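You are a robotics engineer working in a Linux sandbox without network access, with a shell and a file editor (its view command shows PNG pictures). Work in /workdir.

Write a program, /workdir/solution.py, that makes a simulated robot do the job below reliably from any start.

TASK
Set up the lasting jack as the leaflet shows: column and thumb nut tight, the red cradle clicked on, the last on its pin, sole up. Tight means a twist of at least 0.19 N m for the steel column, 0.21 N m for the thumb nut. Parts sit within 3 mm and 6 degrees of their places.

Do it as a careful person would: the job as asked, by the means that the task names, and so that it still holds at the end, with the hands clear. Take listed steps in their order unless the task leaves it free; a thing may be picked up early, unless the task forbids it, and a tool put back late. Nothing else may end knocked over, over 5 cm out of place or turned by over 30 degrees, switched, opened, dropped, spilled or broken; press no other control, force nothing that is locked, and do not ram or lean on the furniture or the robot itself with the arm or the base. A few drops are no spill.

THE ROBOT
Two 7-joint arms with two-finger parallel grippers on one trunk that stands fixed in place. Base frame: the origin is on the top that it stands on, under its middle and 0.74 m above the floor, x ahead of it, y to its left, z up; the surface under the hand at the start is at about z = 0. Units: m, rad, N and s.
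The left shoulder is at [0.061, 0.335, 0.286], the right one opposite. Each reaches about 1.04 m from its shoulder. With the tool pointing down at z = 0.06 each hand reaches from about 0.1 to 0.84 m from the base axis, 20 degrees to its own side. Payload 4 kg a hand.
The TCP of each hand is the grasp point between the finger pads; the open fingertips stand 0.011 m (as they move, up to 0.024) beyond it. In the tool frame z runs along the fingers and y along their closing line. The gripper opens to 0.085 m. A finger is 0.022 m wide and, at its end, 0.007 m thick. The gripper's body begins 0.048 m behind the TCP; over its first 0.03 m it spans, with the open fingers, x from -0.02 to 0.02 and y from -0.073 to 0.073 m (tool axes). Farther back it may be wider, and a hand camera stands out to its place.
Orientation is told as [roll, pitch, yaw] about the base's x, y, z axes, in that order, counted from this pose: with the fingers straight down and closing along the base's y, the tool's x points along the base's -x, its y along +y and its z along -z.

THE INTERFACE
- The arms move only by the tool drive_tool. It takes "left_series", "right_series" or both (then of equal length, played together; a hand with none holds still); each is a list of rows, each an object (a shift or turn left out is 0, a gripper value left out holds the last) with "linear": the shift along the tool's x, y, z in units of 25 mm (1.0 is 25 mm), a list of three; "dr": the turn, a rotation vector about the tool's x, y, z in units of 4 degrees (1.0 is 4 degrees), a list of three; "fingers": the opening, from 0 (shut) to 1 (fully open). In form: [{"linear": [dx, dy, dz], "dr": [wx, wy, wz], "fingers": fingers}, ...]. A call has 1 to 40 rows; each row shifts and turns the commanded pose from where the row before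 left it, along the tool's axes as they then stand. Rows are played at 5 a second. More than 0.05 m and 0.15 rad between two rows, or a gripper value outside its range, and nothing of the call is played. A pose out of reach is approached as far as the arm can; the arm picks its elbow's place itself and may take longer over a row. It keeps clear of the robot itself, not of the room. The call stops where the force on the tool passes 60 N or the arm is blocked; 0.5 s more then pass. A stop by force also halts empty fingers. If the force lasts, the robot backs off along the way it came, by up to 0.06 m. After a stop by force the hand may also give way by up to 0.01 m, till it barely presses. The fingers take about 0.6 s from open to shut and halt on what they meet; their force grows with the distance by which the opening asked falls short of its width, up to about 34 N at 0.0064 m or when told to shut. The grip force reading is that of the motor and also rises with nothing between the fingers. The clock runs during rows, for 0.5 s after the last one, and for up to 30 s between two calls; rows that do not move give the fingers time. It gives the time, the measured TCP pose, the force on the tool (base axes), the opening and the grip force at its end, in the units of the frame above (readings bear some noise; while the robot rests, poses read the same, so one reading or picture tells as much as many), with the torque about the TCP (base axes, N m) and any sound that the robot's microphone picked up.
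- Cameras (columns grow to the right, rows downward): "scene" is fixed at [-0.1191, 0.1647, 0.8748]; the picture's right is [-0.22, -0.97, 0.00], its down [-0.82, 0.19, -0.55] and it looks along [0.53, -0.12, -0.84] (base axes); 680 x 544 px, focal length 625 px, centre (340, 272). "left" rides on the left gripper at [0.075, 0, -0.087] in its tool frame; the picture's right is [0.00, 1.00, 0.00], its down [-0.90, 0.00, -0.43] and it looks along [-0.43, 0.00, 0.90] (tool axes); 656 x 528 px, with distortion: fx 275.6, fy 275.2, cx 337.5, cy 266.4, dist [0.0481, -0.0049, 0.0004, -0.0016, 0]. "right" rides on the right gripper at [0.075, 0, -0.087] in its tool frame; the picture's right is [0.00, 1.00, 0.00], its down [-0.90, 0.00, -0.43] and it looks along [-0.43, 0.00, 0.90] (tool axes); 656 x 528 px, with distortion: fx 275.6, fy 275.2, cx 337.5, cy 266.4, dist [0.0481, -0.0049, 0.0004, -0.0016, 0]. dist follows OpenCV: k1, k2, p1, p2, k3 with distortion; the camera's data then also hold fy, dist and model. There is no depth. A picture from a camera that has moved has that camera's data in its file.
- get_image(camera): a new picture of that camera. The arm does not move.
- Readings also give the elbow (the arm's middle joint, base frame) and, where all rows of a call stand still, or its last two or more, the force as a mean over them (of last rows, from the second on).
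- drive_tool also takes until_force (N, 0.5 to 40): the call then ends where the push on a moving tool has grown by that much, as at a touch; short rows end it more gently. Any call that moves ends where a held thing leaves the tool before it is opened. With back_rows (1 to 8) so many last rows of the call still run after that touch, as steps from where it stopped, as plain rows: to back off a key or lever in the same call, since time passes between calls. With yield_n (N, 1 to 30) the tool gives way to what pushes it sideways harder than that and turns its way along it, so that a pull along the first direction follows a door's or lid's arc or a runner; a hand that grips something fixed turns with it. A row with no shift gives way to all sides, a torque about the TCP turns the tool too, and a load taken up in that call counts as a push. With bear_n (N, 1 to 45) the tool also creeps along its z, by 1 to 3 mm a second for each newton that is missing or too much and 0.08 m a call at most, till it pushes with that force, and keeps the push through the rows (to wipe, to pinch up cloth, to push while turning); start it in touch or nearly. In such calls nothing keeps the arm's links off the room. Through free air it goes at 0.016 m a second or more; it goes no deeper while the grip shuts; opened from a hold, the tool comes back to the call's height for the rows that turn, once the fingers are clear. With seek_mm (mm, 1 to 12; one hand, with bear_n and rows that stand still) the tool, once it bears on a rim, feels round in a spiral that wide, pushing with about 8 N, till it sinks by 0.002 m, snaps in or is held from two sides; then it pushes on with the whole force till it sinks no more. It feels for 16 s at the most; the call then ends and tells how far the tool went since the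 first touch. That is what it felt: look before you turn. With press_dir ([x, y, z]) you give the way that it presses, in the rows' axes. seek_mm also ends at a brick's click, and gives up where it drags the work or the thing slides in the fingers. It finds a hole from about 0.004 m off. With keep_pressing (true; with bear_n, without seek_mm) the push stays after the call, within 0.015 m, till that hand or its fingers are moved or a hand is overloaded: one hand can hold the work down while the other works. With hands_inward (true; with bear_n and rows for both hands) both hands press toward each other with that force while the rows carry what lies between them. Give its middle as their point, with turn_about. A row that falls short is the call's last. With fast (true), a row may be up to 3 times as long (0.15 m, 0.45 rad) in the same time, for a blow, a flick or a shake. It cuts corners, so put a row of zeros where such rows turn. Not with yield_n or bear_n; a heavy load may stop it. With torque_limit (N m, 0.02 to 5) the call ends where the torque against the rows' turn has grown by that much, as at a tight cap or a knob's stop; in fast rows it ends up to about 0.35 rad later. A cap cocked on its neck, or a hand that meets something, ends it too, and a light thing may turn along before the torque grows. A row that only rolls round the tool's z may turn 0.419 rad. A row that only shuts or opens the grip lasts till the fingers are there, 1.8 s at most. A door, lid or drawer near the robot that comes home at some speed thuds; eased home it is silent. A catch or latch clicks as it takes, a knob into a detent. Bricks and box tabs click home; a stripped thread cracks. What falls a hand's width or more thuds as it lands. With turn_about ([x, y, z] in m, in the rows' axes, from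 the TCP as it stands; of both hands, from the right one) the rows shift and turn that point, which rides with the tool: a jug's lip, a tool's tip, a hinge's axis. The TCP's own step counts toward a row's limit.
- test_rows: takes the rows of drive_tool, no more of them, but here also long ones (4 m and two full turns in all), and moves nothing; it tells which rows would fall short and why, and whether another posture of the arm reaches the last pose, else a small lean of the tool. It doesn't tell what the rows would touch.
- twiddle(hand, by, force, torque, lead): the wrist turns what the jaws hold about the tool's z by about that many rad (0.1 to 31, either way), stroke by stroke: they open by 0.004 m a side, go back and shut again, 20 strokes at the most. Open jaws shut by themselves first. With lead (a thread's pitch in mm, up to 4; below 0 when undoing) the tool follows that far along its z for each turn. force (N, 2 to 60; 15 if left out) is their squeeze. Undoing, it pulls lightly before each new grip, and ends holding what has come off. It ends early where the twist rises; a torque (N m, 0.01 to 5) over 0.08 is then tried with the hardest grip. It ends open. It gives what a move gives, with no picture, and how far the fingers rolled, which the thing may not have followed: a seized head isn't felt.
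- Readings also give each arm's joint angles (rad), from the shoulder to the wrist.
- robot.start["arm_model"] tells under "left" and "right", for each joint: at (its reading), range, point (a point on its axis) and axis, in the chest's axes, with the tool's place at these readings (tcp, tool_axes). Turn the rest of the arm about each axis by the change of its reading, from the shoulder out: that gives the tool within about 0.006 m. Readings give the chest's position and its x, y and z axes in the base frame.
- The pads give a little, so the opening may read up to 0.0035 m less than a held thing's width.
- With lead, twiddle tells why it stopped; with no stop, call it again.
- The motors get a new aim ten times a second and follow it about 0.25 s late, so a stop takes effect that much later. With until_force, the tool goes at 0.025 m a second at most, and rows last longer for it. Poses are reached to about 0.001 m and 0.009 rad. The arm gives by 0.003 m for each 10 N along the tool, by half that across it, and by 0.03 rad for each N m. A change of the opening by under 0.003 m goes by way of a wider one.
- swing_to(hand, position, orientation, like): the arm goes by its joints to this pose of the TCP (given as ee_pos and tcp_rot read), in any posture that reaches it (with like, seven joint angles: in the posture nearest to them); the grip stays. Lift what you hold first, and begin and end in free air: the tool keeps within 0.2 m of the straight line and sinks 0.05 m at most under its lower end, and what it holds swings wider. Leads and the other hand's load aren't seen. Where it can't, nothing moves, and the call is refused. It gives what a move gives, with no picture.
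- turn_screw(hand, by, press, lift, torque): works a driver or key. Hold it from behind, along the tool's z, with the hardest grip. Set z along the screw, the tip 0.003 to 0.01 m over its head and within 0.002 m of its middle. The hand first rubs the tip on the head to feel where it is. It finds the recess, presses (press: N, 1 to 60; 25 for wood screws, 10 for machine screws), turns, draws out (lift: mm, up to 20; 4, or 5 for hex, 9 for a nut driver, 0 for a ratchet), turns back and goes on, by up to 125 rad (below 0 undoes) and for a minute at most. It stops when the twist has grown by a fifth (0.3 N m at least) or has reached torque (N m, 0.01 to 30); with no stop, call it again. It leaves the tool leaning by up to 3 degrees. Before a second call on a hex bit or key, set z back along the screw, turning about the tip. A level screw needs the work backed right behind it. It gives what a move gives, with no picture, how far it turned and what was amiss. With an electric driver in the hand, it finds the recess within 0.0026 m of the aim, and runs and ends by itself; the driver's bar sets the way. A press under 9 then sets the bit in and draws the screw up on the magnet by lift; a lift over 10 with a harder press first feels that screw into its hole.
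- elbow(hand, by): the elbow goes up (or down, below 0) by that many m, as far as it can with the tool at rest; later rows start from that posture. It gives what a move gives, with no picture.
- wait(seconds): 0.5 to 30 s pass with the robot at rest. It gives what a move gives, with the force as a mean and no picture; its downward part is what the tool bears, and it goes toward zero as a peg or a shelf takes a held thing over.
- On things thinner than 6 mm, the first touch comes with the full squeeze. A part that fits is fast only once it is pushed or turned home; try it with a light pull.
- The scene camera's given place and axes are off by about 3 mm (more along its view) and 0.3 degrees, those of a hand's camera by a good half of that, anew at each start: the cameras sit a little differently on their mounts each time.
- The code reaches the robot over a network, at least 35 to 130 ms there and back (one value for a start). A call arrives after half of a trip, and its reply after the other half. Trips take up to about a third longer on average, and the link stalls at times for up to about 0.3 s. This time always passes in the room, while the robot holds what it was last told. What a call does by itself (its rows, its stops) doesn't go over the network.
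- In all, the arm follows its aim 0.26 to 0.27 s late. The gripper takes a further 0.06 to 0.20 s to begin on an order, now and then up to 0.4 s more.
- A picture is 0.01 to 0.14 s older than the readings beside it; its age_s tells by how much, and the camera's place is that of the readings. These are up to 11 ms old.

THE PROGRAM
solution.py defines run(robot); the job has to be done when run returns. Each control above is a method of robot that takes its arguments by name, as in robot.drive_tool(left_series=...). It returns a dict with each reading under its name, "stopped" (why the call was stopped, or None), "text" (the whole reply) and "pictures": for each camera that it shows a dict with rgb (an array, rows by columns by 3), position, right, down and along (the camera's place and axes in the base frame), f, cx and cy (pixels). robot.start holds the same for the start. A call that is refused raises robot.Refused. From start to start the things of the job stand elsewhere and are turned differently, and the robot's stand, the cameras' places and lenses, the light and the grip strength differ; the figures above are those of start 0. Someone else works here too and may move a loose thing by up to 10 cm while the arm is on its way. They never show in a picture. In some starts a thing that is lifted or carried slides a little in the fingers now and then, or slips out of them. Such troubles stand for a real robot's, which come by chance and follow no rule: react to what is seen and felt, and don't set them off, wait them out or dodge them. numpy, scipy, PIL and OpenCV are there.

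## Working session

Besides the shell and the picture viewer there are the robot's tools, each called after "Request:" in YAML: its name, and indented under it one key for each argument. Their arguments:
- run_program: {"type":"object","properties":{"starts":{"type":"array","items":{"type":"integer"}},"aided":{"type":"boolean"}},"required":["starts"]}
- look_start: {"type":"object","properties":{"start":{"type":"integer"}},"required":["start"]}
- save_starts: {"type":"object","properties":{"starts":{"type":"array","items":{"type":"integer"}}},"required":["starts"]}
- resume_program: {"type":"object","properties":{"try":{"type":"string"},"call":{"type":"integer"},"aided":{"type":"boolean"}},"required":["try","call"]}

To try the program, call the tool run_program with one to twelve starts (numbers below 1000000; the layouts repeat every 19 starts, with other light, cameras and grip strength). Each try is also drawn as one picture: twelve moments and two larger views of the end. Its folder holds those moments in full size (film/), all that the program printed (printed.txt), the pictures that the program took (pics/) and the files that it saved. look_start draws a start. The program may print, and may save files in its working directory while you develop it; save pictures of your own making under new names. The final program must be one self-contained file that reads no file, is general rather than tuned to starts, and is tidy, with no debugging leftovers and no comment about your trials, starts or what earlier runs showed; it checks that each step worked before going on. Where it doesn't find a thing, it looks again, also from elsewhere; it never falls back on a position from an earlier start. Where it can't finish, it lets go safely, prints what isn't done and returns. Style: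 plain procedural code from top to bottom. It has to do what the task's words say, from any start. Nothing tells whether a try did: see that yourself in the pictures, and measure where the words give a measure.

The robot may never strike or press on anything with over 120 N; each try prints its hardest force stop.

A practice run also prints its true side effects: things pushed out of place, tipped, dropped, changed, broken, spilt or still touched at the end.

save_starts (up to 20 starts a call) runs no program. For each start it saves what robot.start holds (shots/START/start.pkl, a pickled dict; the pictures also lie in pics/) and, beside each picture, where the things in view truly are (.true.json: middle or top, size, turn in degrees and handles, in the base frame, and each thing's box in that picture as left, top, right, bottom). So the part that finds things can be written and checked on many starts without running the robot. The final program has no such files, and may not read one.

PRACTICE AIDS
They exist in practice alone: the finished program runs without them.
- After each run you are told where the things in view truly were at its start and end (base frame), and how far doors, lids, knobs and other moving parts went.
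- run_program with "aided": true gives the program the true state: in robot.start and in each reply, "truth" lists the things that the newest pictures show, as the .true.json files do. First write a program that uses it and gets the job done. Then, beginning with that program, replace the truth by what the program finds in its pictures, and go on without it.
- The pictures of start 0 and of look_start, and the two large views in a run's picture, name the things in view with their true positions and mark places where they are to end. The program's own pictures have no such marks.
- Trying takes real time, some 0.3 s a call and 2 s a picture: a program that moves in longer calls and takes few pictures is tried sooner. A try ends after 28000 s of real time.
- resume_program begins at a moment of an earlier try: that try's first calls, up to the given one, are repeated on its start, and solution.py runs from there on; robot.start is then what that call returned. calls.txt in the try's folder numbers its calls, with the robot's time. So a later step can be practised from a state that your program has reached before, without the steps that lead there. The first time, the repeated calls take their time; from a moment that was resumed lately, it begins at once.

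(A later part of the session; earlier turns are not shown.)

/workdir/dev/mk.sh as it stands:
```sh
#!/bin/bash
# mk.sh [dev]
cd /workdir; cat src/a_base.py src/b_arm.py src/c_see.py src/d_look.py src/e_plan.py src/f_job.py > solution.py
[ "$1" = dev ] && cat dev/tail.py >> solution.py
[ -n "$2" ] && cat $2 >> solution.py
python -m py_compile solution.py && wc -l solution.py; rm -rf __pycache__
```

```bash
cd /workdir && cat src/e_plan.py
```

```text
# ---------------------------------------------------------------- planning grasps

# Where a part can be gripped (mm): the point between the pads, the axis they close along (None: any
# across a round part), its width there, how far the fingertips go past the point, and a cost.
# Grips that cost less than 1 also serve for fitting the part.
GRIPS = {
    "column": [((0, 0, 60), None, 33, 13, 0), ((0, 0, 40), None, 32, 12, 1), ((0, 0, 27), None, 32, 12, 1),
               ((0, 0, 37.5), 2, 75, 12, 3)],
    "pin": [((0, 0, 41), None, 9.4, 10.5, 0), ((0, 0, 8), None, 11.4, 6, 1), ((0, 0, 24), None, 25, 5, 1.5),
            ((0, 0, 26), 2, 52, 7, 3)],
    "slide": [((-35, 0, 92), 0, 18, 12, 0), ((-35, 0, 92), 1, 18, 12, 0.9), ((-35, 0, 45), 1, 18, 8, 1.5),
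              ((-35, 0, 45), 0, 18, 8, 1.5), ((-5, 0, 5), 1, 30, 4, 2), ((-5, 0, 5), 2, 10, 10, 2)],
    "spacer": [((0, 0, 4.5), None, 26, 3, 0), ((0, 0, 4.5), 2, 9, 8, 3)],
    "nut": [((0, 0, 12), None, 32, 7, 0), ((0, 0, 9), 2, 18, 8, 3)],
    "cradle": [((0, 0, 9), 0, 22, 7, 0), ((0, 0, 11), 1, 58, 7, 0.9), ((0, 23, 10), 0, 22, 5, 2),
               ((0, -23, 10), 0, 22, 5, 2), ((0, 0, 8), 2, 16, 8, 2)],
    "last": [((-16, 0, 9), 1, 55, 9, 0), ((-44, 0.4, 9), 1, 54, 9, 0.3), ((36, 0.8, 9), 1, 66, 8, 2),
             ((-30, 0, 33), 2, 66, 12, 1), ((-52, 0, 33), 2, 66, 12, 1), ((46, 1.4, 15), 2, 31, 12, 2)],
}
TILTS = ((0, 0.1, -0.1, 0.2, -0.2), (0.35, -0.35), (0.5, -0.5, 0.65, -0.65), (0.8, -0.8), (1.0, -1.0), (1.2, -1.2))
HOVER = 0.09  # how far back from a part the hand waits and looks
PLAY = 0.014  # how much wider than a part the fingers stand beside it


def grips(name, T, tilts=(0,)):
    """Ways to take the part as it lies at T, with the tool tilted by these angles from upright."""
    found, floor = [], apply(T, MODEL[name]["vertices"])[:, 2].min()
    for point, axis, width, past, cost in GRIPS[name]:
        point, width = apply(T, np.array(point) / 1000), width / 1000
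        lever = np.linalg.norm((point - centre(name, T))[:2])
        if axis is not None:
            lines = [T[:3, axis], -T[:3, axis]]
        elif abs(T[2, 2]) > 0.95:
            lines = [(T @ turn)[:3, 1] for turn in symmetries(name)]
        else:
            lines = [side * unit(np.cross(T[:3, 2], UP)) for side in (1, -1)]
        for line, tilt in product(lines, tilts):
            if abs(line[2]) > 0.6:
                continue
            along = pose(turn=tilt * line)[:3, :3] @ unit(line * line[2] - UP)
            if tilt == 0 and abs(along @ T[:3, 2]) > 0.9:
                along = T[:3, 2] * np.sign(along @ T[:3, 2])
            lowest = point[2] - 0.011 * abs(np.cross(line, along)[2]) - (width / 2 + 0.015) * abs(line[2])
            deepest = min(past / 1000, (lowest - floor - 0.0025) / -along[2])
            for reach, extra in ((deepest, 0), (deepest - 0.005, 1.5)):
                if reach > (0.0015 if extra else -0.005 * abs(tilt)):
                    grasp = inverse(T) @ pointing(point + along * (reach - fingertip(width)), along, line)
                    found.append(dict(name=name, grasp=grasp, width=width, play=PLAY, fits=cost < 1,
                                      cost=cost + extra + 0.8 * (tilt != 0) + 2 * abs(tilt) + 40 * lever))
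    return found


def variants(grip, T):
    """The grip, and for tight places the same with less play and off to either side along the pads."""
    aside = unit(np.cross((T @ grip["grasp"])[:3, 1], UP)) @ T[:3, :3]
    narrow = dict(grip, play=PLAY / 2, cost=grip["cost"] + 1)
    return [grip, narrow] + [dict(narrow, grasp=pose(shift * aside) @ grip["grasp"], fits=False)
                             for shift in (0.006, -0.006)]


def spread_for(grip):
    return min(OPEN, grip["width"] + grip["play"])


def spread_hand(grip):
    return pack(hand_boxes(spread_for(grip)))


def reach_in(hand, goal, grip, balls, then=()):
    """A posture from which the hand can go straight in to this pose and on, or None."""
    for back in (HOVER, HOVER + 0.05, HOVER - 0.03):
        for q in islice(postures(hand, backed(goal, back)), 3):
            if (arm_gap(hand, q, pack(hand_boxes(OPEN)), balls) > 0.012
                    and drivable(hand, q, [goal, *then], spread_hand(grip), balls, 0.0015) is not None):
                return q
    return None


def chance():
    """A random cost that grows with the setbacks, so that other ways get tried."""
    return RANDOM.random() * max(0, len(SETBACKS) - 1)


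def effort(hand, q):
    """How awkward a posture is to take."""
    cramped = np.maximum(0, np.abs(q) - (ARM[hand]["range"][:, 1] - 0.25)).sum()
    return (0.25 * np.abs(q - joints(hand)) @ (1, 1, 1, 1, 0.5, 0.5, 0.3) + 0.3 * abs(q[2]) + 3 * cramped
            + 0.4 * chance())


def picks(name, T, suits, count, levels=TILTS):
    """Yields ways to lift the part from T with a grip that suits: hand, grip and the posture to begin in."""
    own = as_balls(apply(T, MODEL[name]["cloud"]))
    balls = {hand: obstacles(hand, (name,), parked_arm(OTHER[hand])) for hand in HANDS}
    for tilts in levels:
        rated = []
        for plain in grips(name, T, tilts):
            for grip in variants(plain, T):
                goal = T @ grip["grasp"]
                room = box_gap(goal, spread_hand(grip), balls["left"])
                if room > 0.0015 and box_gap(goal, pack(hand_boxes(grip["width"] + 0.004)), own) > 0:
                    rated += [(grip["cost"] + effort(hand, q) + 300 * max(0, 0.01 - room), hand, grip)
                              for hand in HANDS for q in islice(postures(hand, goal), 1)]
                if not -0.009 < room < 0.004:
                    break
        ways = ((hand, grip, reach_in(hand, T @ grip["grasp"], grip, balls[hand], [raised(T @ grip["grasp"], 0.04)]))
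                for _, hand, grip in sorted(rated, key=lambda r: r[0]) if suits(hand, grip))
        yield from islice((way for way in islice(ways, 24) if way[2] is not None), count)


def remembering(test):
    """A test of a hand with a grip, made to remember its answers; turns of a round part make no difference."""
    known = {}

    def remembered(hand, grip):
        rows = grip["grasp"][2:3] if MODEL[grip["name"]]["round"] else grip["grasp"][:3]
        key = (hand, grip["width"], grip["play"], grip["fits"], *np.round(rows * (1, 1, 1, 5), 2).ravel())
        if key not in known:
            known[key] = bool(test(hand, grip))
        return known[key]

    return remembered


def fitting(hand, grip):
    """How this hand can bring the part it holds so to its seat: the seat, a posture and the stroke for screwing."""
    name, grasp = grip["name"], grip["grasp"]
    if not grip["fits"] or (seat(name) @ grasp)[2, 2] > (-0.997 if name in THREAD else -0.88):
        return None
    balls = obstacles(hand, (name,), parked_arm(OTHER[hand]))
    seats = [seat(name) @ turn for turn in symmetries(name)]
    room = np.array([box_gap(T @ grasp, spread_hand(grip), balls) for T in seats])
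    for steps in (8, 6, 5, 4, 3) if name in THREAD else (0,):
        stroke, rated = steps * np.pi / 12, []
        for k, T in enumerate(seats):
            least = room[np.arange(k - steps, k + 1)].min()
            if least > (0.004 if steps else 0.0015):
                rated += [(effort(hand, q) + 300 * max(0, 0.008 - least), k, q)
                          for q in islice(postures(hand, raised(T, ENTRY[name] + 0.04) @ grasp), 2)]
        for _, k, q in sorted(rated, key=lambda r: r[0])[:12]:
            goal = seats[k] @ grasp
            moves = [goal, goal @ spin(stroke / 2), goal @ spin(stroke), backed(goal @ spin(stroke), HOVER)]
            if drivable(hand, q, moves, spread_hand(grip), balls, 0.0015) is not None:
                return seats[k], q, stroke
    return None


def takes_beside(grip, T):
    """The best grips for the part standing at T which the other hand can take while it is held with this grip."""
    giving = [hand_balls(backed(grip["grasp"], back), grip["width"] + PLAY * share)
              for back, share in ((0, 0), (0, 1), (0.015, 1), (0.04, 1))]

    def clear(take):
        shut = pack(hand_boxes(take["width"]))
        return (all(box_gap(backed(take["grasp"], back), spread_hand(take), giving[0]) > 0.003
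                    for back in (0, 0.015, 0.04))
                and all(box_gap(take["grasp"], shut, balls) > 0.003 for balls in giving)
                and box_gap(backed(take["grasp"], HOVER), pack(hand_boxes(OPEN)), giving[0]) > 0.012)

    return [take for take in grips(grip["name"], T) if take["fits"] and clear(take)]


def meeting(giver, grip, takes):
    """Where the other hand can take the part over with one of these grips: both postures and its grip, or None."""
    name, taker, grasp = grip["name"], OTHER[giver], grip["grasp"]
    around = {hand: obstacles(hand, (name,), np.empty((0, 4))) for hand in HANDS}
    loaded = pack(hand_boxes(grip["width"]) + part_boxes(name, grasp))
    giving, spread = hand_balls(grasp, grip["width"]), pack(hand_boxes(OPEN))
    takes = sorted(takes, key=lambda t: t["cost"] - 100 * box_gap(t["grasp"], pack(hand_boxes(t["width"])), giving))

    def waiting(hand, T):
        return [q for q in islice(postures(hand, backed(T, HOVER)), 1)
                if arm_gap(hand, q, spread, around[hand]) > 0.025]

    places = product((0.28, 0.37, 0.46), (0, 0.1, -0.1, 0.2, -0.2), (0.21, 0.3, 0.4, 0.5))
    for place in sorted(places, key=lambda p: abs(p[0] - 0.37) + abs(p[1]) + 2 * p[2]) if takes else []:
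        rated = []
        for take, roll in product(takes[:3], (0.1, 0.8, -0.8, 1.4, -1.4, 3.0, 2.4, -2.4)):
            # The two tools come from the sides, and from ahead or above where they are not opposed.
            a, b = grasp[:3, 2], take["grasp"][:3, 2]
            across = unit(a - b)
            common = unit(a + b) if a @ b > -0.98 else unit(np.cross(across, grasp[:3, 1]))
            wanted = np.array([0, -SIDE[giver], 0]), np.array([np.sin(roll), 0, -np.cos(roll)])
            T = pointing(place, *wanted) @ inverse(pointing(MODEL[name]["centre"], across, common))
            rated += [(take["cost"] + effort(giver, q) + effort(taker, other), T, q, take)
                      for q in waiting(giver, T @ grasp) for other in waiting(taker, T @ take["grasp"])]
        for _, T, q, take in sorted(rated, key=lambda r: r[0])[:4]:
            q = drivable(giver, q, [T @ grasp], loaded, obstacles(giver, (name,), parked_arm(taker)), 0.025)
            if q is not None:
                balls = obstacles(taker, (name,), arm_balls(giver, q, grip["width"]))
                q_take = reach_in(taker, T @ take["grasp"], take, balls)
                if q_take is not None:
                    return q, q_take, take
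    return None


def free_spots(near, count):
    """Places on the bench with room for any part, the handiest first."""
    balls = standing_things()
    balls = balls[balls[:, 2] < 0.3]
    rated, spots = [], []
    for x, y in product(np.arange(0.19, 0.7, 0.03), np.arange(-0.6, 0.61, 0.03)):
        spot = np.array([x, y, 0])
        room = (np.hypot(balls[:, 0] - x, balls[:, 1] - y) - balls[:, 3]).min()
        if room > 0.05 and on_bench(spot, 0.1):
            rated.append((0.3 * np.linalg.norm(spot - near * (1, 1, 0)) + np.hypot(x - 0.36, y)
                          - 4 * min(room, 0.11) + 0.15 * chance(), spot))
    for _, spot in sorted(rated, key=lambda r: r[0]):
        if len(spots) < count and all(np.linalg.norm(spot - other) > 0.07 for other in spots):
            spots.append(spot)
    return spots


def release_height(grip, rest):
    """How far above the bench the part, turned to rest in this way, has to be let go for the hand to stay clear."""
    return max(0.0, 0.002 - lowest_point(rest @ grip["grasp"], spread_hand(grip), ROOM["planes"][0]))


def can_rest(grip, rest, drop=0.0):
    return release_height(grip, rest) < max(drop, 0.008 if grip["name"] == "spacer" else 0.0005)


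def putting(hand, grip, near, rest, useful=lambda T: True, spots=8, drop=0.0):
    """Where this hand can put down the part that it holds so: its pose and a posture, or None."""
    name, grasp = grip["name"], grip["grasp"]
    balls = obstacles(hand, (name,), parked_arm(OTHER[hand]))
    loaded = pack(hand_boxes(spread_for(grip)) + part_boxes(name, grasp))
    for spot in free_spots(near, spots) if can_rest(grip, rest, drop) else []:
        rated = []
        for yaw in np.arange(12) * np.pi / 6:
            T = pose(spot + release_height(grip, rest) * UP) @ spin(yaw) @ pose(-centre(name, rest) * (1, 1, 0)) @ rest
            if box_gap(T @ grasp, loaded, balls) > 0.02:
                rated += [(effort(hand, q), T, q) for q in islice(postures(hand, raised(T, 0.04) @ grasp), 1)]
        for _, T, q in sorted(rated, key=lambda r: r[0])[:2]:
            moves = [T @ grasp, backed(T @ grasp, HOVER)]
            if drivable(hand, q, moves, spread_hand(grip), balls, 0.0015) is not None and useful(T):
                return T, q
    return None


def lowered(name, T):
    """The pose brought over the origin and down till the part touches the bench."""
    R = pose(turn=T[:3, :3])
    return raised(R, -apply(R, MODEL[name]["vertices"])[:, 2].min())


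def nudging(name):
    """How shut fingers can push a part that no hand can take into the open: hand, posture and poses, or None."""
    T, shut = WHERE[name], pack(hand_boxes(0.0))
    cloud, middle, body = apply(T, MODEL[name]["cloud"]), centre(name, T), pack(part_boxes(name, np.eye(4)))
    balls = {hand: obstacles(hand, (name,), parked_arm(OTHER[hand])) for hand in HANDS}
    rated = []
    for heading, aside in product(np.arange(16) * np.pi / 8, (0, 0.007, -0.007)):
        way, across = spin(heading)[:3, 0], spin(heading)[:3, 1]
        rooms = [box_gap(pose(far * way) @ T, body, balls["left"]) for far in (0, 0.02, 0.04, 0.06)]
        if min(rooms) < min(0, rooms[0]) - 0.004 or not on_bench(middle + 0.06 * way, 0.08):
            continue
        tip = middle + (((cloud - middle) @ way).min() - 0.017) * way + aside * across
        for R in ORIENTATIONS[:108]:
            tip[2] = cloud[:, 2].min() + 0.003 + 0.014 * np.hypot(*R[:2, 2])
            start = pose(tip) @ backed(R, fingertip(0.0))
            room = min(box_gap(pose(far * way) @ start, shut, balls["left"]) for far in (0, 0.035, 0.07))
            if room > 0.002 and box_gap(start, shut, as_balls(cloud)) > 0.002:
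                cost = R[2, 2] * 3 + 40 * abs(aside) - 40 * rooms[-1] - 50 * min(room, 0.01) + 0.5 * RANDOM.random()
                rated.append((cost, [start, pose(0.07 * way) @ start, backed(pose(0.065 * way) @ start, HOVER)]))
    for (_, poses), hand in product(sorted(rated, key=lambda r: r[0])[:200], HANDS):
        for q in islice(postures(hand, backed(poses[0], HOVER)), 2):
            if drivable(hand, q, poses, shut, balls[hand], 0.0015) is not None:
                return dict(hand=hand, q=q, nudge=poses)
    return None


def plan_for(name):
    """The simplest plan that gets the part on; where it is hemmed in, one that moves a neighbour or nudges it.

    A plan tells the hand, grip and posture with which a part is picked up; under "takes" the grips with
    one of which the other hand takes it over; and under "rest" how it is then put down for another go.
    """
    def fitting_takes(hand, grip):
        return [take for take in takes_beside(grip, seat(name)) if can_fit(OTHER[hand], take)]

    def standing_takes(_, grip):
        return takes_beside(grip, np.eye(4))

    can_fit = remembering(fitting)
    can_pass = remembering(lambda hand, grip: meeting(hand, grip, fitting_takes(hand, grip)))
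    can_right = remembering(lambda hand, grip: meeting(hand, grip, standing_takes(hand, grip)))

    def straight(T):
        """Picking the part up so that it can be fitted as it is held."""
        for hand, grip, q in picks(name, T, can_fit, 1, TILTS[:2]):
            return dict(hand=hand, grip=grip, q=q)

    def passing(T):
        """Passing it to the other hand, which takes it the way it is fitted."""
        for hand, grip, q in picks(name, T, can_pass, 1, TILTS[:3]):
            return dict(hand=hand, grip=grip, q=q, takes=fitting_takes(hand, grip))

    def moving(T):
        """Putting it down the right way up where it is easier to take."""
        useful = passing if name == "last" else straight
        for hand, grip, q in picks(name, T, lambda _, grip: can_rest(grip, np.eye(4)), 2):
            if putting(hand, grip, T[:3, 3], np.eye(4), useful):
                return dict(hand=hand, grip=grip, q=q, rest=np.eye(4), useful=useful)

    def righting(T):
        """Passing it to the other hand, which puts it down the right way up."""
        for hand, grip, q in picks(name, T, can_right, 1, TILTS[:3]) if T[2, 2] < 0.9 else []:
            return dict(hand=hand, grip=grip, q=q, takes=standing_takes(hand, grip), rest=np.eye(4))

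    def clearing(T, part=name):
        """Putting a part down in the open as it lay."""
        for hand, grip, q in picks(part, T, lambda *_: True, 3):
            if putting(hand, grip, T[:3, 3], lowered(part, T)):
                return dict(hand=hand, grip=grip, q=q, rest=lowered(part, T))

    turning = (passing, moving) if name == "last" else (moving, passing)
    for make in (straight, *turning, righting, clearing):
        plan = make(WHERE[name])
        if plan:
            return plan
    middle = centre(name, WHERE[name])
    distances = {other: np.linalg.norm(centre(other, WHERE[other]) - middle) - MODEL[other]["size"] / 2
                 for other in ORDER if other in WHERE and other not in DONE and other != name}
    for other in sorted(distances, key=distances.get):
        plan = distances[other] < 0.11 and clearing(WHERE[other], other)
        if plan:
            return plan
    plan = nudging(name)
    if plan is None:
        lose(name)
        raise Trouble(f"no hand can take the {name} as it lies")
    return plan
```

```bash
cd /workdir && dev/mk.sh && python3 dev/lint.py; grep -nE "truth|pickle|open\(|import os|\.pkl" solution.py; md5sum solution.py; cp solution.py dev/final_v8.py
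```

```text
2191 solution.py
unused top ['run'] dups []
fetch unused ['T'] undefined [] shadows []
long [] lines 2191
774e255f4b873e0c15ccc10fb2317774  solution.py
```

Request:
run_program:
  starts: [105,106,107,108,109,110,111,112,113,114,115,116]

```text
start 105: the program ran to its end; ended at 806 s after 420 calls; force stops 0; side effects: none; picture: runs/040_start105/film.png
truly, at the start (base frame, m): toe slide middle [0.302, -0.124, 0.057], turned 129.0 degrees; black spacer middle [0.093, 0.038, 0.005], turned 110.0 degrees; green last middle [0.292, 0.502, 0.033], turned 7.0 degrees; steel column middle [0.118, 0.133, 0.038], turned -23.0 degrees; thumb nut middle [0.165, -0.099, 0.009], turned 74.0 degrees; toe cradle middle [0.249, -0.234, 0.011], turned -102.0 degrees; leaflet middle [0.526, -0.025, 0.133], turned -90.0 degrees; pin holder middle [0.28, 0.33, 0.008], turned -85.0 degrees
truly, at the end (base frame, m): brass pin middle [0.19, 0.175, 0.097], turned -158.0 degrees; toe slide middle [0.19, 0.043, 0.073], turned -90.0 degrees; black spacer middle [0.19, 0.013, 0.03], turned -14.0 degrees; green last middle [0.19, 0.133, 0.132], turned -1.0 degrees; steel column middle [0.19, 0.175, 0.054], turned -38.0 degrees; thumb nut middle [0.19, 0.012, 0.044], turned 82.0 degrees; toe cradle middle [0.19, 0.078, 0.131], turned -90.0 degrees
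The jack is set up.

start 106: the program ran to its end; ended at 808 s after 430 calls; force stops 0; side effects: none; picture: runs/040_start106/film.png
truly, at the start (base frame, m): brass pin middle [0.387, 0.04, 0.026], turned 156.0 degrees; toe slide middle [0.09, -0.221, 0.057], turned -140.0 degrees; black spacer middle [0.12, 0.022, 0.005], turned -105.0 degrees; green last middle [0.372, 0.476, 0.033], turned 157.0 degrees; steel column middle [0.257, 0.303, 0.038], turned 40.0 degrees; thumb nut middle [0.345, -0.173, 0.009], turned 165.0 degrees; toe cradle middle [0.291, -0.323, 0.011], turned 53.0 degrees; leaflet middle [0.622, 0.19, 0.133], turned -96.0 degrees; pin holder middle [0.38, 0.33, 0.008], turned -85.0 degrees
truly, at the end (base frame, m): brass pin middle [0.29, 0.175, 0.097], turned 171.0 degrees; toe slide middle [0.29, 0.043, 0.073], turned -90.0 degrees; black spacer middle [0.289, 0.012, 0.03], turned 165.0 degrees; green last middle [0.291, 0.133, 0.132], turned 0.0 degrees; steel column middle [0.29, 0.175, 0.054], turned 38.0 degrees; thumb nut middle [0.29, 0.012, 0.044], turned 172.0 degrees; toe cradle middle [0.29, 0.078, 0.131], turned 90.0 degrees
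The jack is set up.

start 107: the program ran to its end; ended at 839 s after 448 calls; force stops 0; side effects: none; picture: runs/040_start107/film.png
truly, at the start (base frame, m): brass pin middle [0.195, 0.14, 0.026], turned 19.0 degrees; toe slide middle [0.172, 0.015, 0.057], turned -38.0 degrees; black spacer middle [0.394, -0.15, 0.005], turned -119.0 degrees; green last middle [0.224, 0.336, 0.033], turned 127.0 degrees; steel column middle [0.358, 0.186, 0.038], turned 84.0 degrees; thumb nut middle [0.32, -0.143, 0.009], turned 131.0 degrees; toe cradle middle [0.249, -0.092, 0.011], turned 95.0 degrees; leaflet middle [0.617, 0.056, 0.133], turned -99.0 degrees; pin holder middle [0.38, 0.33, 0.008], turned -85.0 degrees
truly, at the end (base frame, m): brass pin middle [0.29, 0.175, 0.097], turned 5.0 degrees; toe slide middle [0.29, 0.044, 0.073], turned -90.0 degrees; black spacer middle [0.29, 0.012, 0.03], turned -134.0 degrees; green last middle [0.291, 0.133, 0.132], turned 0.0 degrees; steel column middle [0.29, 0.175, 0.054], turned 73.0 degrees; thumb nut middle [0.29, 0.012, 0.044], turned -57.0 degrees; toe cradle middle [0.29, 0.079, 0.131], turned 90.0 degrees
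The jack is set up.

start 108: the program ran to its end; ended at 926 s after 452 calls; force stops 0; side effects: none; picture: runs/040_start108/film.png
truly, at the start (base frame, m): brass pin middle [0.753, 0.006, 0.026], turned 78.0 degrees; toe slide middle [0.21, 0.243, 0.057], turned 19.0 degrees; black spacer middle [0.419, 0.184, 0.005], turned 48.0 degrees; green last middle [0.876, 0.007, 0.033], turned 130.0 degrees; steel column middle [0.519, 0.164, 0.038], turned -49.0 degrees; thumb nut middle [0.348, -0.079, 0.009], turned -131.0 degrees; toe cradle middle [0.201, -0.008, 0.011], turned 162.0 degrees; leaflet middle [0.463, -0.286, 0.133], turned 175.0 degrees; pin holder middle [0.68, -0.03, 0.008], turned -175.0 degrees
truly, at the end (base frame, m): brass pin middle [0.525, 0.06, 0.097], turned -124.0 degrees; toe slide middle [0.394, 0.06, 0.073], turned -180.0 degrees; black spacer middle [0.362, 0.059, 0.03], turned 3.0 degrees; green last middle [0.483, 0.06, 0.132], turned -90.0 degrees; steel column middle [0.525, 0.06, 0.054], turned -62.0 degrees; thumb nut middle [0.362, 0.06, 0.044], turned -136.0 degrees; toe cradle middle [0.429, 0.06, 0.131], turned 180.0 degrees
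The jack is set up.

start 109: the program ran to its end; ended at 956 s after 489 calls; force stops 0; side effects: none; picture: runs/040_start109/film.png
truly, at the start (base frame, m): brass pin middle [0.233, 0.047, 0.026], turned 12.0 degrees; toe slide middle [0.252, -0.47, 0.057], turned -83.0 degrees; black spacer middle [0.309, -0.057, 0.005], turned -169.0 degrees; green last middle [-0.004, 0.17, 0.033], turned -168.0 degrees; steel column middle [0.211, 0.125, 0.038], turned -60.0 degrees; thumb nut middle [0.199, -0.154, 0.009], turned 140.0 degrees; toe cradle middle [0.082, -0.193, 0.011], turned -160.0 degrees; leaflet middle [0.479, 0.066, 0.133], turned -98.0 degrees; pin holder middle [0.23, 0.23, 0.008], turned -85.0 degrees
truly, at the end (base frame, m): brass pin middle [0.14, 0.075, 0.097], turned 25.0 degrees; toe slide middle [0.14, -0.057, 0.073], turned -90.0 degrees; black spacer middle [0.139, -0.088, 0.03], turned -139.0 degrees; green last middle [0.14, 0.033, 0.132], turned 0.0 degrees; steel column middle [0.14, 0.075, 0.054], turned -60.0 degrees; thumb nut middle [0.14, -0.088, 0.044], turned 144.0 degrees; toe cradle middle [0.14, -0.022, 0.131], turned -90.0 degrees
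Setback: the last did not lie as expected.
The jack is set up.

start 110: the program ran to its end; ended at 992 s after 497 calls; force stops 0; side effects: none; picture: runs/040_start110/film.png
truly, at the start (base frame, m): brass pin middle [0.402, 0.247, 0.026], turned -31.0 degrees; toe slide middle [0.212, 0.0, 0.057], turned -166.0 degrees; black spacer middle [0.144, -0.227, 0.005], turned 133.0 degrees; steel column middle [0.276, 0.348, 0.038], turned -103.0 degrees; thumb nut middle [0.412, 0.081, 0.009], turned 169.0 degrees; toe cradle middle [0.317, -0.176, 0.011], turned -58.0 degrees; pin holder middle [0.38, 0.43, 0.008], turned -85.0 degrees; leaflet middle [0.628, 0.142, 0.133], turned -88.0 degrees
truly, at the end (base frame, m): brass pin middle [0.29, 0.275, 0.097], turned -14.0 degrees; toe slide middle [0.29, 0.144, 0.073], turned -91.0 degrees; black spacer middle [0.29, 0.112, 0.03], turned 178.0 degrees; green last middle [0.29, 0.233, 0.132], turned 0.0 degrees; steel column middle [0.29, 0.275, 0.054], turned -99.0 degrees; thumb nut middle [0.29, 0.112, 0.044], turned 58.0 degrees; toe cradle middle [0.29, 0.179, 0.131], turned -90.0 degrees
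The jack is set up.

start 111: the program ran to its end; ended at 939 s after 479 calls; force stops 0; side effects: none; picture: runs/040_start111/film.png
truly, at the start (base frame, m): brass pin middle [0.352, 0.26, 0.026], turned 29.0 degrees; toe slide middle [0.344, -0.12, 0.057], turned 5.0 degrees; black spacer middle [0.466, 0.026, 0.005], turned -38.0 degrees; green last middle [0.25, 0.368, 0.033], turned -12.0 degrees; steel column middle [0.372, 0.154, 0.038], turned -46.0 degrees; thumb nut middle [0.409, 0.093, 0.009], turned -100.0 degrees; toe cradle middle [0.305, -0.216, 0.011], turned 161.0 degrees; leaflet middle [0.629, 0.211, 0.133], turned -88.0 degrees; pin holder middle [0.38, 0.33, 0.008], turned -85.0 degrees
truly, at the end (base frame, m): brass pin middle [0.29, 0.175, 0.097], turned 29.0 degrees; toe slide middle [0.29, 0.043, 0.073], turned -90.0 degrees; black spacer middle [0.291, 0.013, 0.03], turned 30.0 degrees; green last middle [0.29, 0.133, 0.132], turned -1.0 degrees; steel column middle [0.29, 0.175, 0.054], turned -46.0 degrees; thumb nut middle [0.29, 0.012, 0.044], turned -34.0 degrees; toe cradle middle [0.29, 0.078, 0.131], turned 90.0 degrees
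The jack is set up.

start 112: the program ran to its end; ended at 1008 s after 518 calls; force stops 0; side effects: none; picture: runs/040_start112/film.png
truly, at the start (base frame, m): brass pin middle [0.42, 0.128, 0.026], turned -83.0 degrees; toe slide middle [0.422, -0.157, 0.057], turned 162.0 degrees; black spacer middle [0.127, 0.024, 0.005], turned 130.0 degrees; green last middle [0.129, 0.157, 0.033], turned 121.0 degrees; steel column middle [0.456, 0.227, 0.038], turned -80.0 degrees; thumb nut middle [0.373, 0.049, 0.009], turned 131.0 degrees; toe cradle middle [0.295, -0.294, 0.011], turned 123.0 degrees; leaflet middle [0.625, 0.197, 0.133], turned -81.0 degrees; pin holder middle [0.38, 0.33, 0.008], turned -85.0 degrees
truly, at the end (base frame, m): brass pin middle [0.29, 0.175, 0.097], turned -69.0 degrees; toe slide middle [0.29, 0.043, 0.073], turned -90.0 degrees; black spacer middle [0.29, 0.013, 0.03], turned 55.0 degrees; green last middle [0.291, 0.133, 0.132], turned 0.0 degrees; steel column middle [0.29, 0.175, 0.054], turned -62.0 degrees; thumb nut middle [0.29, 0.012, 0.044], turned 81.0 degrees; toe cradle middle [0.29, 0.078, 0.131], turned 90.0 degrees
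Setback: the slide slipped out of the fingers.
Setback: the cradle slipped out of the fingers.
The jack is set up.

start 113: the program ran to its end; ended at 783 s after 406 calls; force stops 0; side effects: none; picture: runs/040_start113/film.png
truly, at the start (base frame, m): brass pin middle [0.299, -0.094, 0.026], turned 35.0 degrees; toe slide middle [0.662, -0.186, 0.057], turned -89.0 degrees; black spacer middle [0.602, 0.077, 0.005], turned 111.0 degrees; green last middle [0.189, -0.171, 0.033], turned 154.0 degrees; steel column middle [0.513, 0.088, 0.038], turned 132.0 degrees; thumb nut middle [0.44, -0.152, 0.009], turned -124.0 degrees; toe cradle middle [0.869, -0.057, 0.011], turned -23.0 degrees; leaflet middle [0.553, 0.268, 0.133], turned -2.0 degrees; pin holder middle [0.22, 0.03, 0.008], turned 5.0 degrees
truly, at the end (base frame, m): brass pin middle [0.375, -0.06, 0.097], turned 34.0 degrees; toe slide middle [0.506, -0.06, 0.073], turned 0.0 degrees; black spacer middle [0.538, -0.061, 0.03], turned 66.0 degrees; green last middle [0.417, -0.06, 0.132], turned 89.0 degrees; steel column middle [0.375, -0.06, 0.054], turned -166.0 degrees; thumb nut middle [0.538, -0.06, 0.044], turned -43.0 degrees; toe cradle middle [0.471, -0.06, 0.131], turned -180.0 degrees
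The jack is set up.

start 114: the program ran to its end; ended at 1297 s after 633 calls; force stops 0; side effects: none; picture: runs/040_start114/film.png
truly, at the start (base frame, m): brass pin middle [0.626, 0.162, 0.026], turned -67.0 degrees; toe slide middle [0.116, 0.174, 0.057], turned -100.0 degrees; black spacer middle [0.183, 0.194, 0.005], turned -64.0 degrees; green last middle [0.545, 0.282, 0.033], turned -95.0 degrees; steel column middle [0.538, -0.014, 0.038], turned 78.0 degrees; thumb nut middle [0.118, -0.022, 0.009], turned 37.0 degrees; toe cradle middle [0.322, 0.214, 0.011], turned 18.0 degrees; leaflet middle [0.413, -0.276, 0.133], turned -170.0 degrees
truly, at the end (base frame, m): brass pin middle [0.525, 0.06, 0.097], turned -149.0 degrees; toe slide middle [0.394, 0.06, 0.073], turned -180.0 degrees; black spacer middle [0.362, 0.059, 0.03], turned -101.0 degrees; green last middle [0.483, 0.06, 0.132], turned -90.0 degrees; steel column middle [0.525, 0.06, 0.054], turned 82.0 degrees; thumb nut middle [0.362, 0.06, 0.044], turned 105.0 degrees; toe cradle middle [0.429, 0.06, 0.131], turned 0.0 degrees
Setback: the pin slipped out of the fingers.
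Setback: the pin slipped out of the fingers.
Setback: the last did not lie as expected.
Setback: the pin slipped out of the fingers.
Setback: the pin slipped out of the fingers.
Setback: the spacer slipped out of the fingers.
The jack is set up.

start 115: the program ran to its end; ended at 893 s after 444 calls; force stops 0; side effects: none; picture: runs/040_start115/film.png
truly, at the start (base frame, m): brass pin middle [0.301, 0.191, 0.026], turned -93.0 degrees; toe slide middle [0.391, -0.225, 0.057], turned 69.0 degrees; black spacer middle [0.198, -0.083, 0.005], turned 63.0 degrees; green last middle [0.158, 0.096, 0.033], turned 138.0 degrees; steel column middle [0.15, 0.294, 0.038], turned 25.0 degrees; thumb nut middle [0.409, -0.021, 0.009], turned -84.0 degrees; toe cradle middle [0.251, -0.186, 0.011], turned 144.0 degrees; leaflet middle [0.619, -0.025, 0.133], turned -94.0 degrees; pin holder middle [0.38, 0.23, 0.008], turned -85.0 degrees
truly, at the end (base frame, m): brass pin middle [0.29, 0.075, 0.097], turned -93.0 degrees; toe slide middle [0.29, -0.056, 0.073], turned -90.0 degrees; black spacer middle [0.291, -0.088, 0.03], turned 19.0 degrees; green last middle [0.291, 0.033, 0.132], turned 0.0 degrees; steel column middle [0.29, 0.075, 0.054], turned 41.0 degrees; thumb nut middle [0.29, -0.088, 0.044], turned -105.0 degrees; toe cradle middle [0.29, -0.021, 0.131], turned 90.0 degrees
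The jack is set up.

start 116: the program ran to its end; ended at 908 s after 452 calls; force stops 0; side effects: none; picture: runs/040_start116/film.png
truly, at the start (base frame, m): brass pin middle [0.334, 0.075, 0.026], turned -16.0 degrees; toe slide middle [0.343, -0.265, 0.057], turned 62.0 degrees; black spacer middle [0.339, -0.088, 0.005], turned 170.0 degrees; green last middle [0.161, 0.256, 0.033], turned -178.0 degrees; steel column middle [0.307, 0.193, 0.038], turned -177.0 degrees; thumb nut middle [0.023, -0.214, 0.009], turned 28.0 degrees; toe cradle middle [0.118, -0.128, 0.011], turned -110.0 degrees; leaflet middle [0.518, 0.069, 0.133], turned -82.0 degrees; pin holder middle [0.33, 0.28, 0.008], turned -85.0 degrees
truly, at the end (base frame, m): brass pin middle [0.24, 0.125, 0.097], turned -1.0 degrees; toe slide middle [0.24, -0.006, 0.073], turned -90.0 degrees; black spacer middle [0.241, -0.037, 0.03], turned -146.0 degrees; green last middle [0.241, 0.083, 0.132], turned 0.0 degrees; steel column middle [0.24, 0.125, 0.054], turned -171.0 degrees; thumb nut middle [0.24, -0.038, 0.044], turned 138.0 degrees; toe cradle middle [0.24, 0.029, 0.131], turned -90.0 degrees
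Setback: the last did not lie as expected.
The jack is set up.
```

```bash
cd /workdir && ls runs/040_start114 && wc runs/040_start114/calls.txt && sed -n 70,90p runs/040_start105/calls.txt | cut -c1-300; grep -ciE "click|snap" runs/040_*/calls.txt
```

```text
calls.txt
film
film.png
pics
printed.txt
solution.py
  632  2528 14183 runs/040_start114/calls.txt
70 140.7 s drive_tool
71 142.4 s drive_tool
72 143.8 s drive_tool
73 146.8 s drive_tool
74 149.5 s drive_tool
75 150.8 s drive_tool
76 153.5 s drive_tool
77 156.2 s drive_tool
78 157.6 s drive_tool
79 160.2 s drive_tool
80 162.9 s drive_tool
81 164.3 s drive_tool
82 167.0 s drive_tool
83 170.3 s drive_tool
84 171.6 s drive_tool
85 174.1 s drive_tool
86 177.0 s drive_tool
87 178.4 s drive_tool
88 180.8 s drive_tool
89 183.7 s drive_tool
90 185.1 s drive_tool
runs/040_start105/calls.txt:0
runs/040_start106/calls.txt:0
runs/040_start107/calls.txt:0
runs/040_start108/calls.txt:0
runs/040_start109/calls.txt:0
runs/040_start110/calls.txt:0
runs/040_start111/calls.txt:0
runs/040_start112/calls.txt:0
runs/040_start113/calls.txt:0
runs/040_start114/calls.txt:0
runs/040_start115/calls.txt:0
runs/040_start116/calls.txt:0
```

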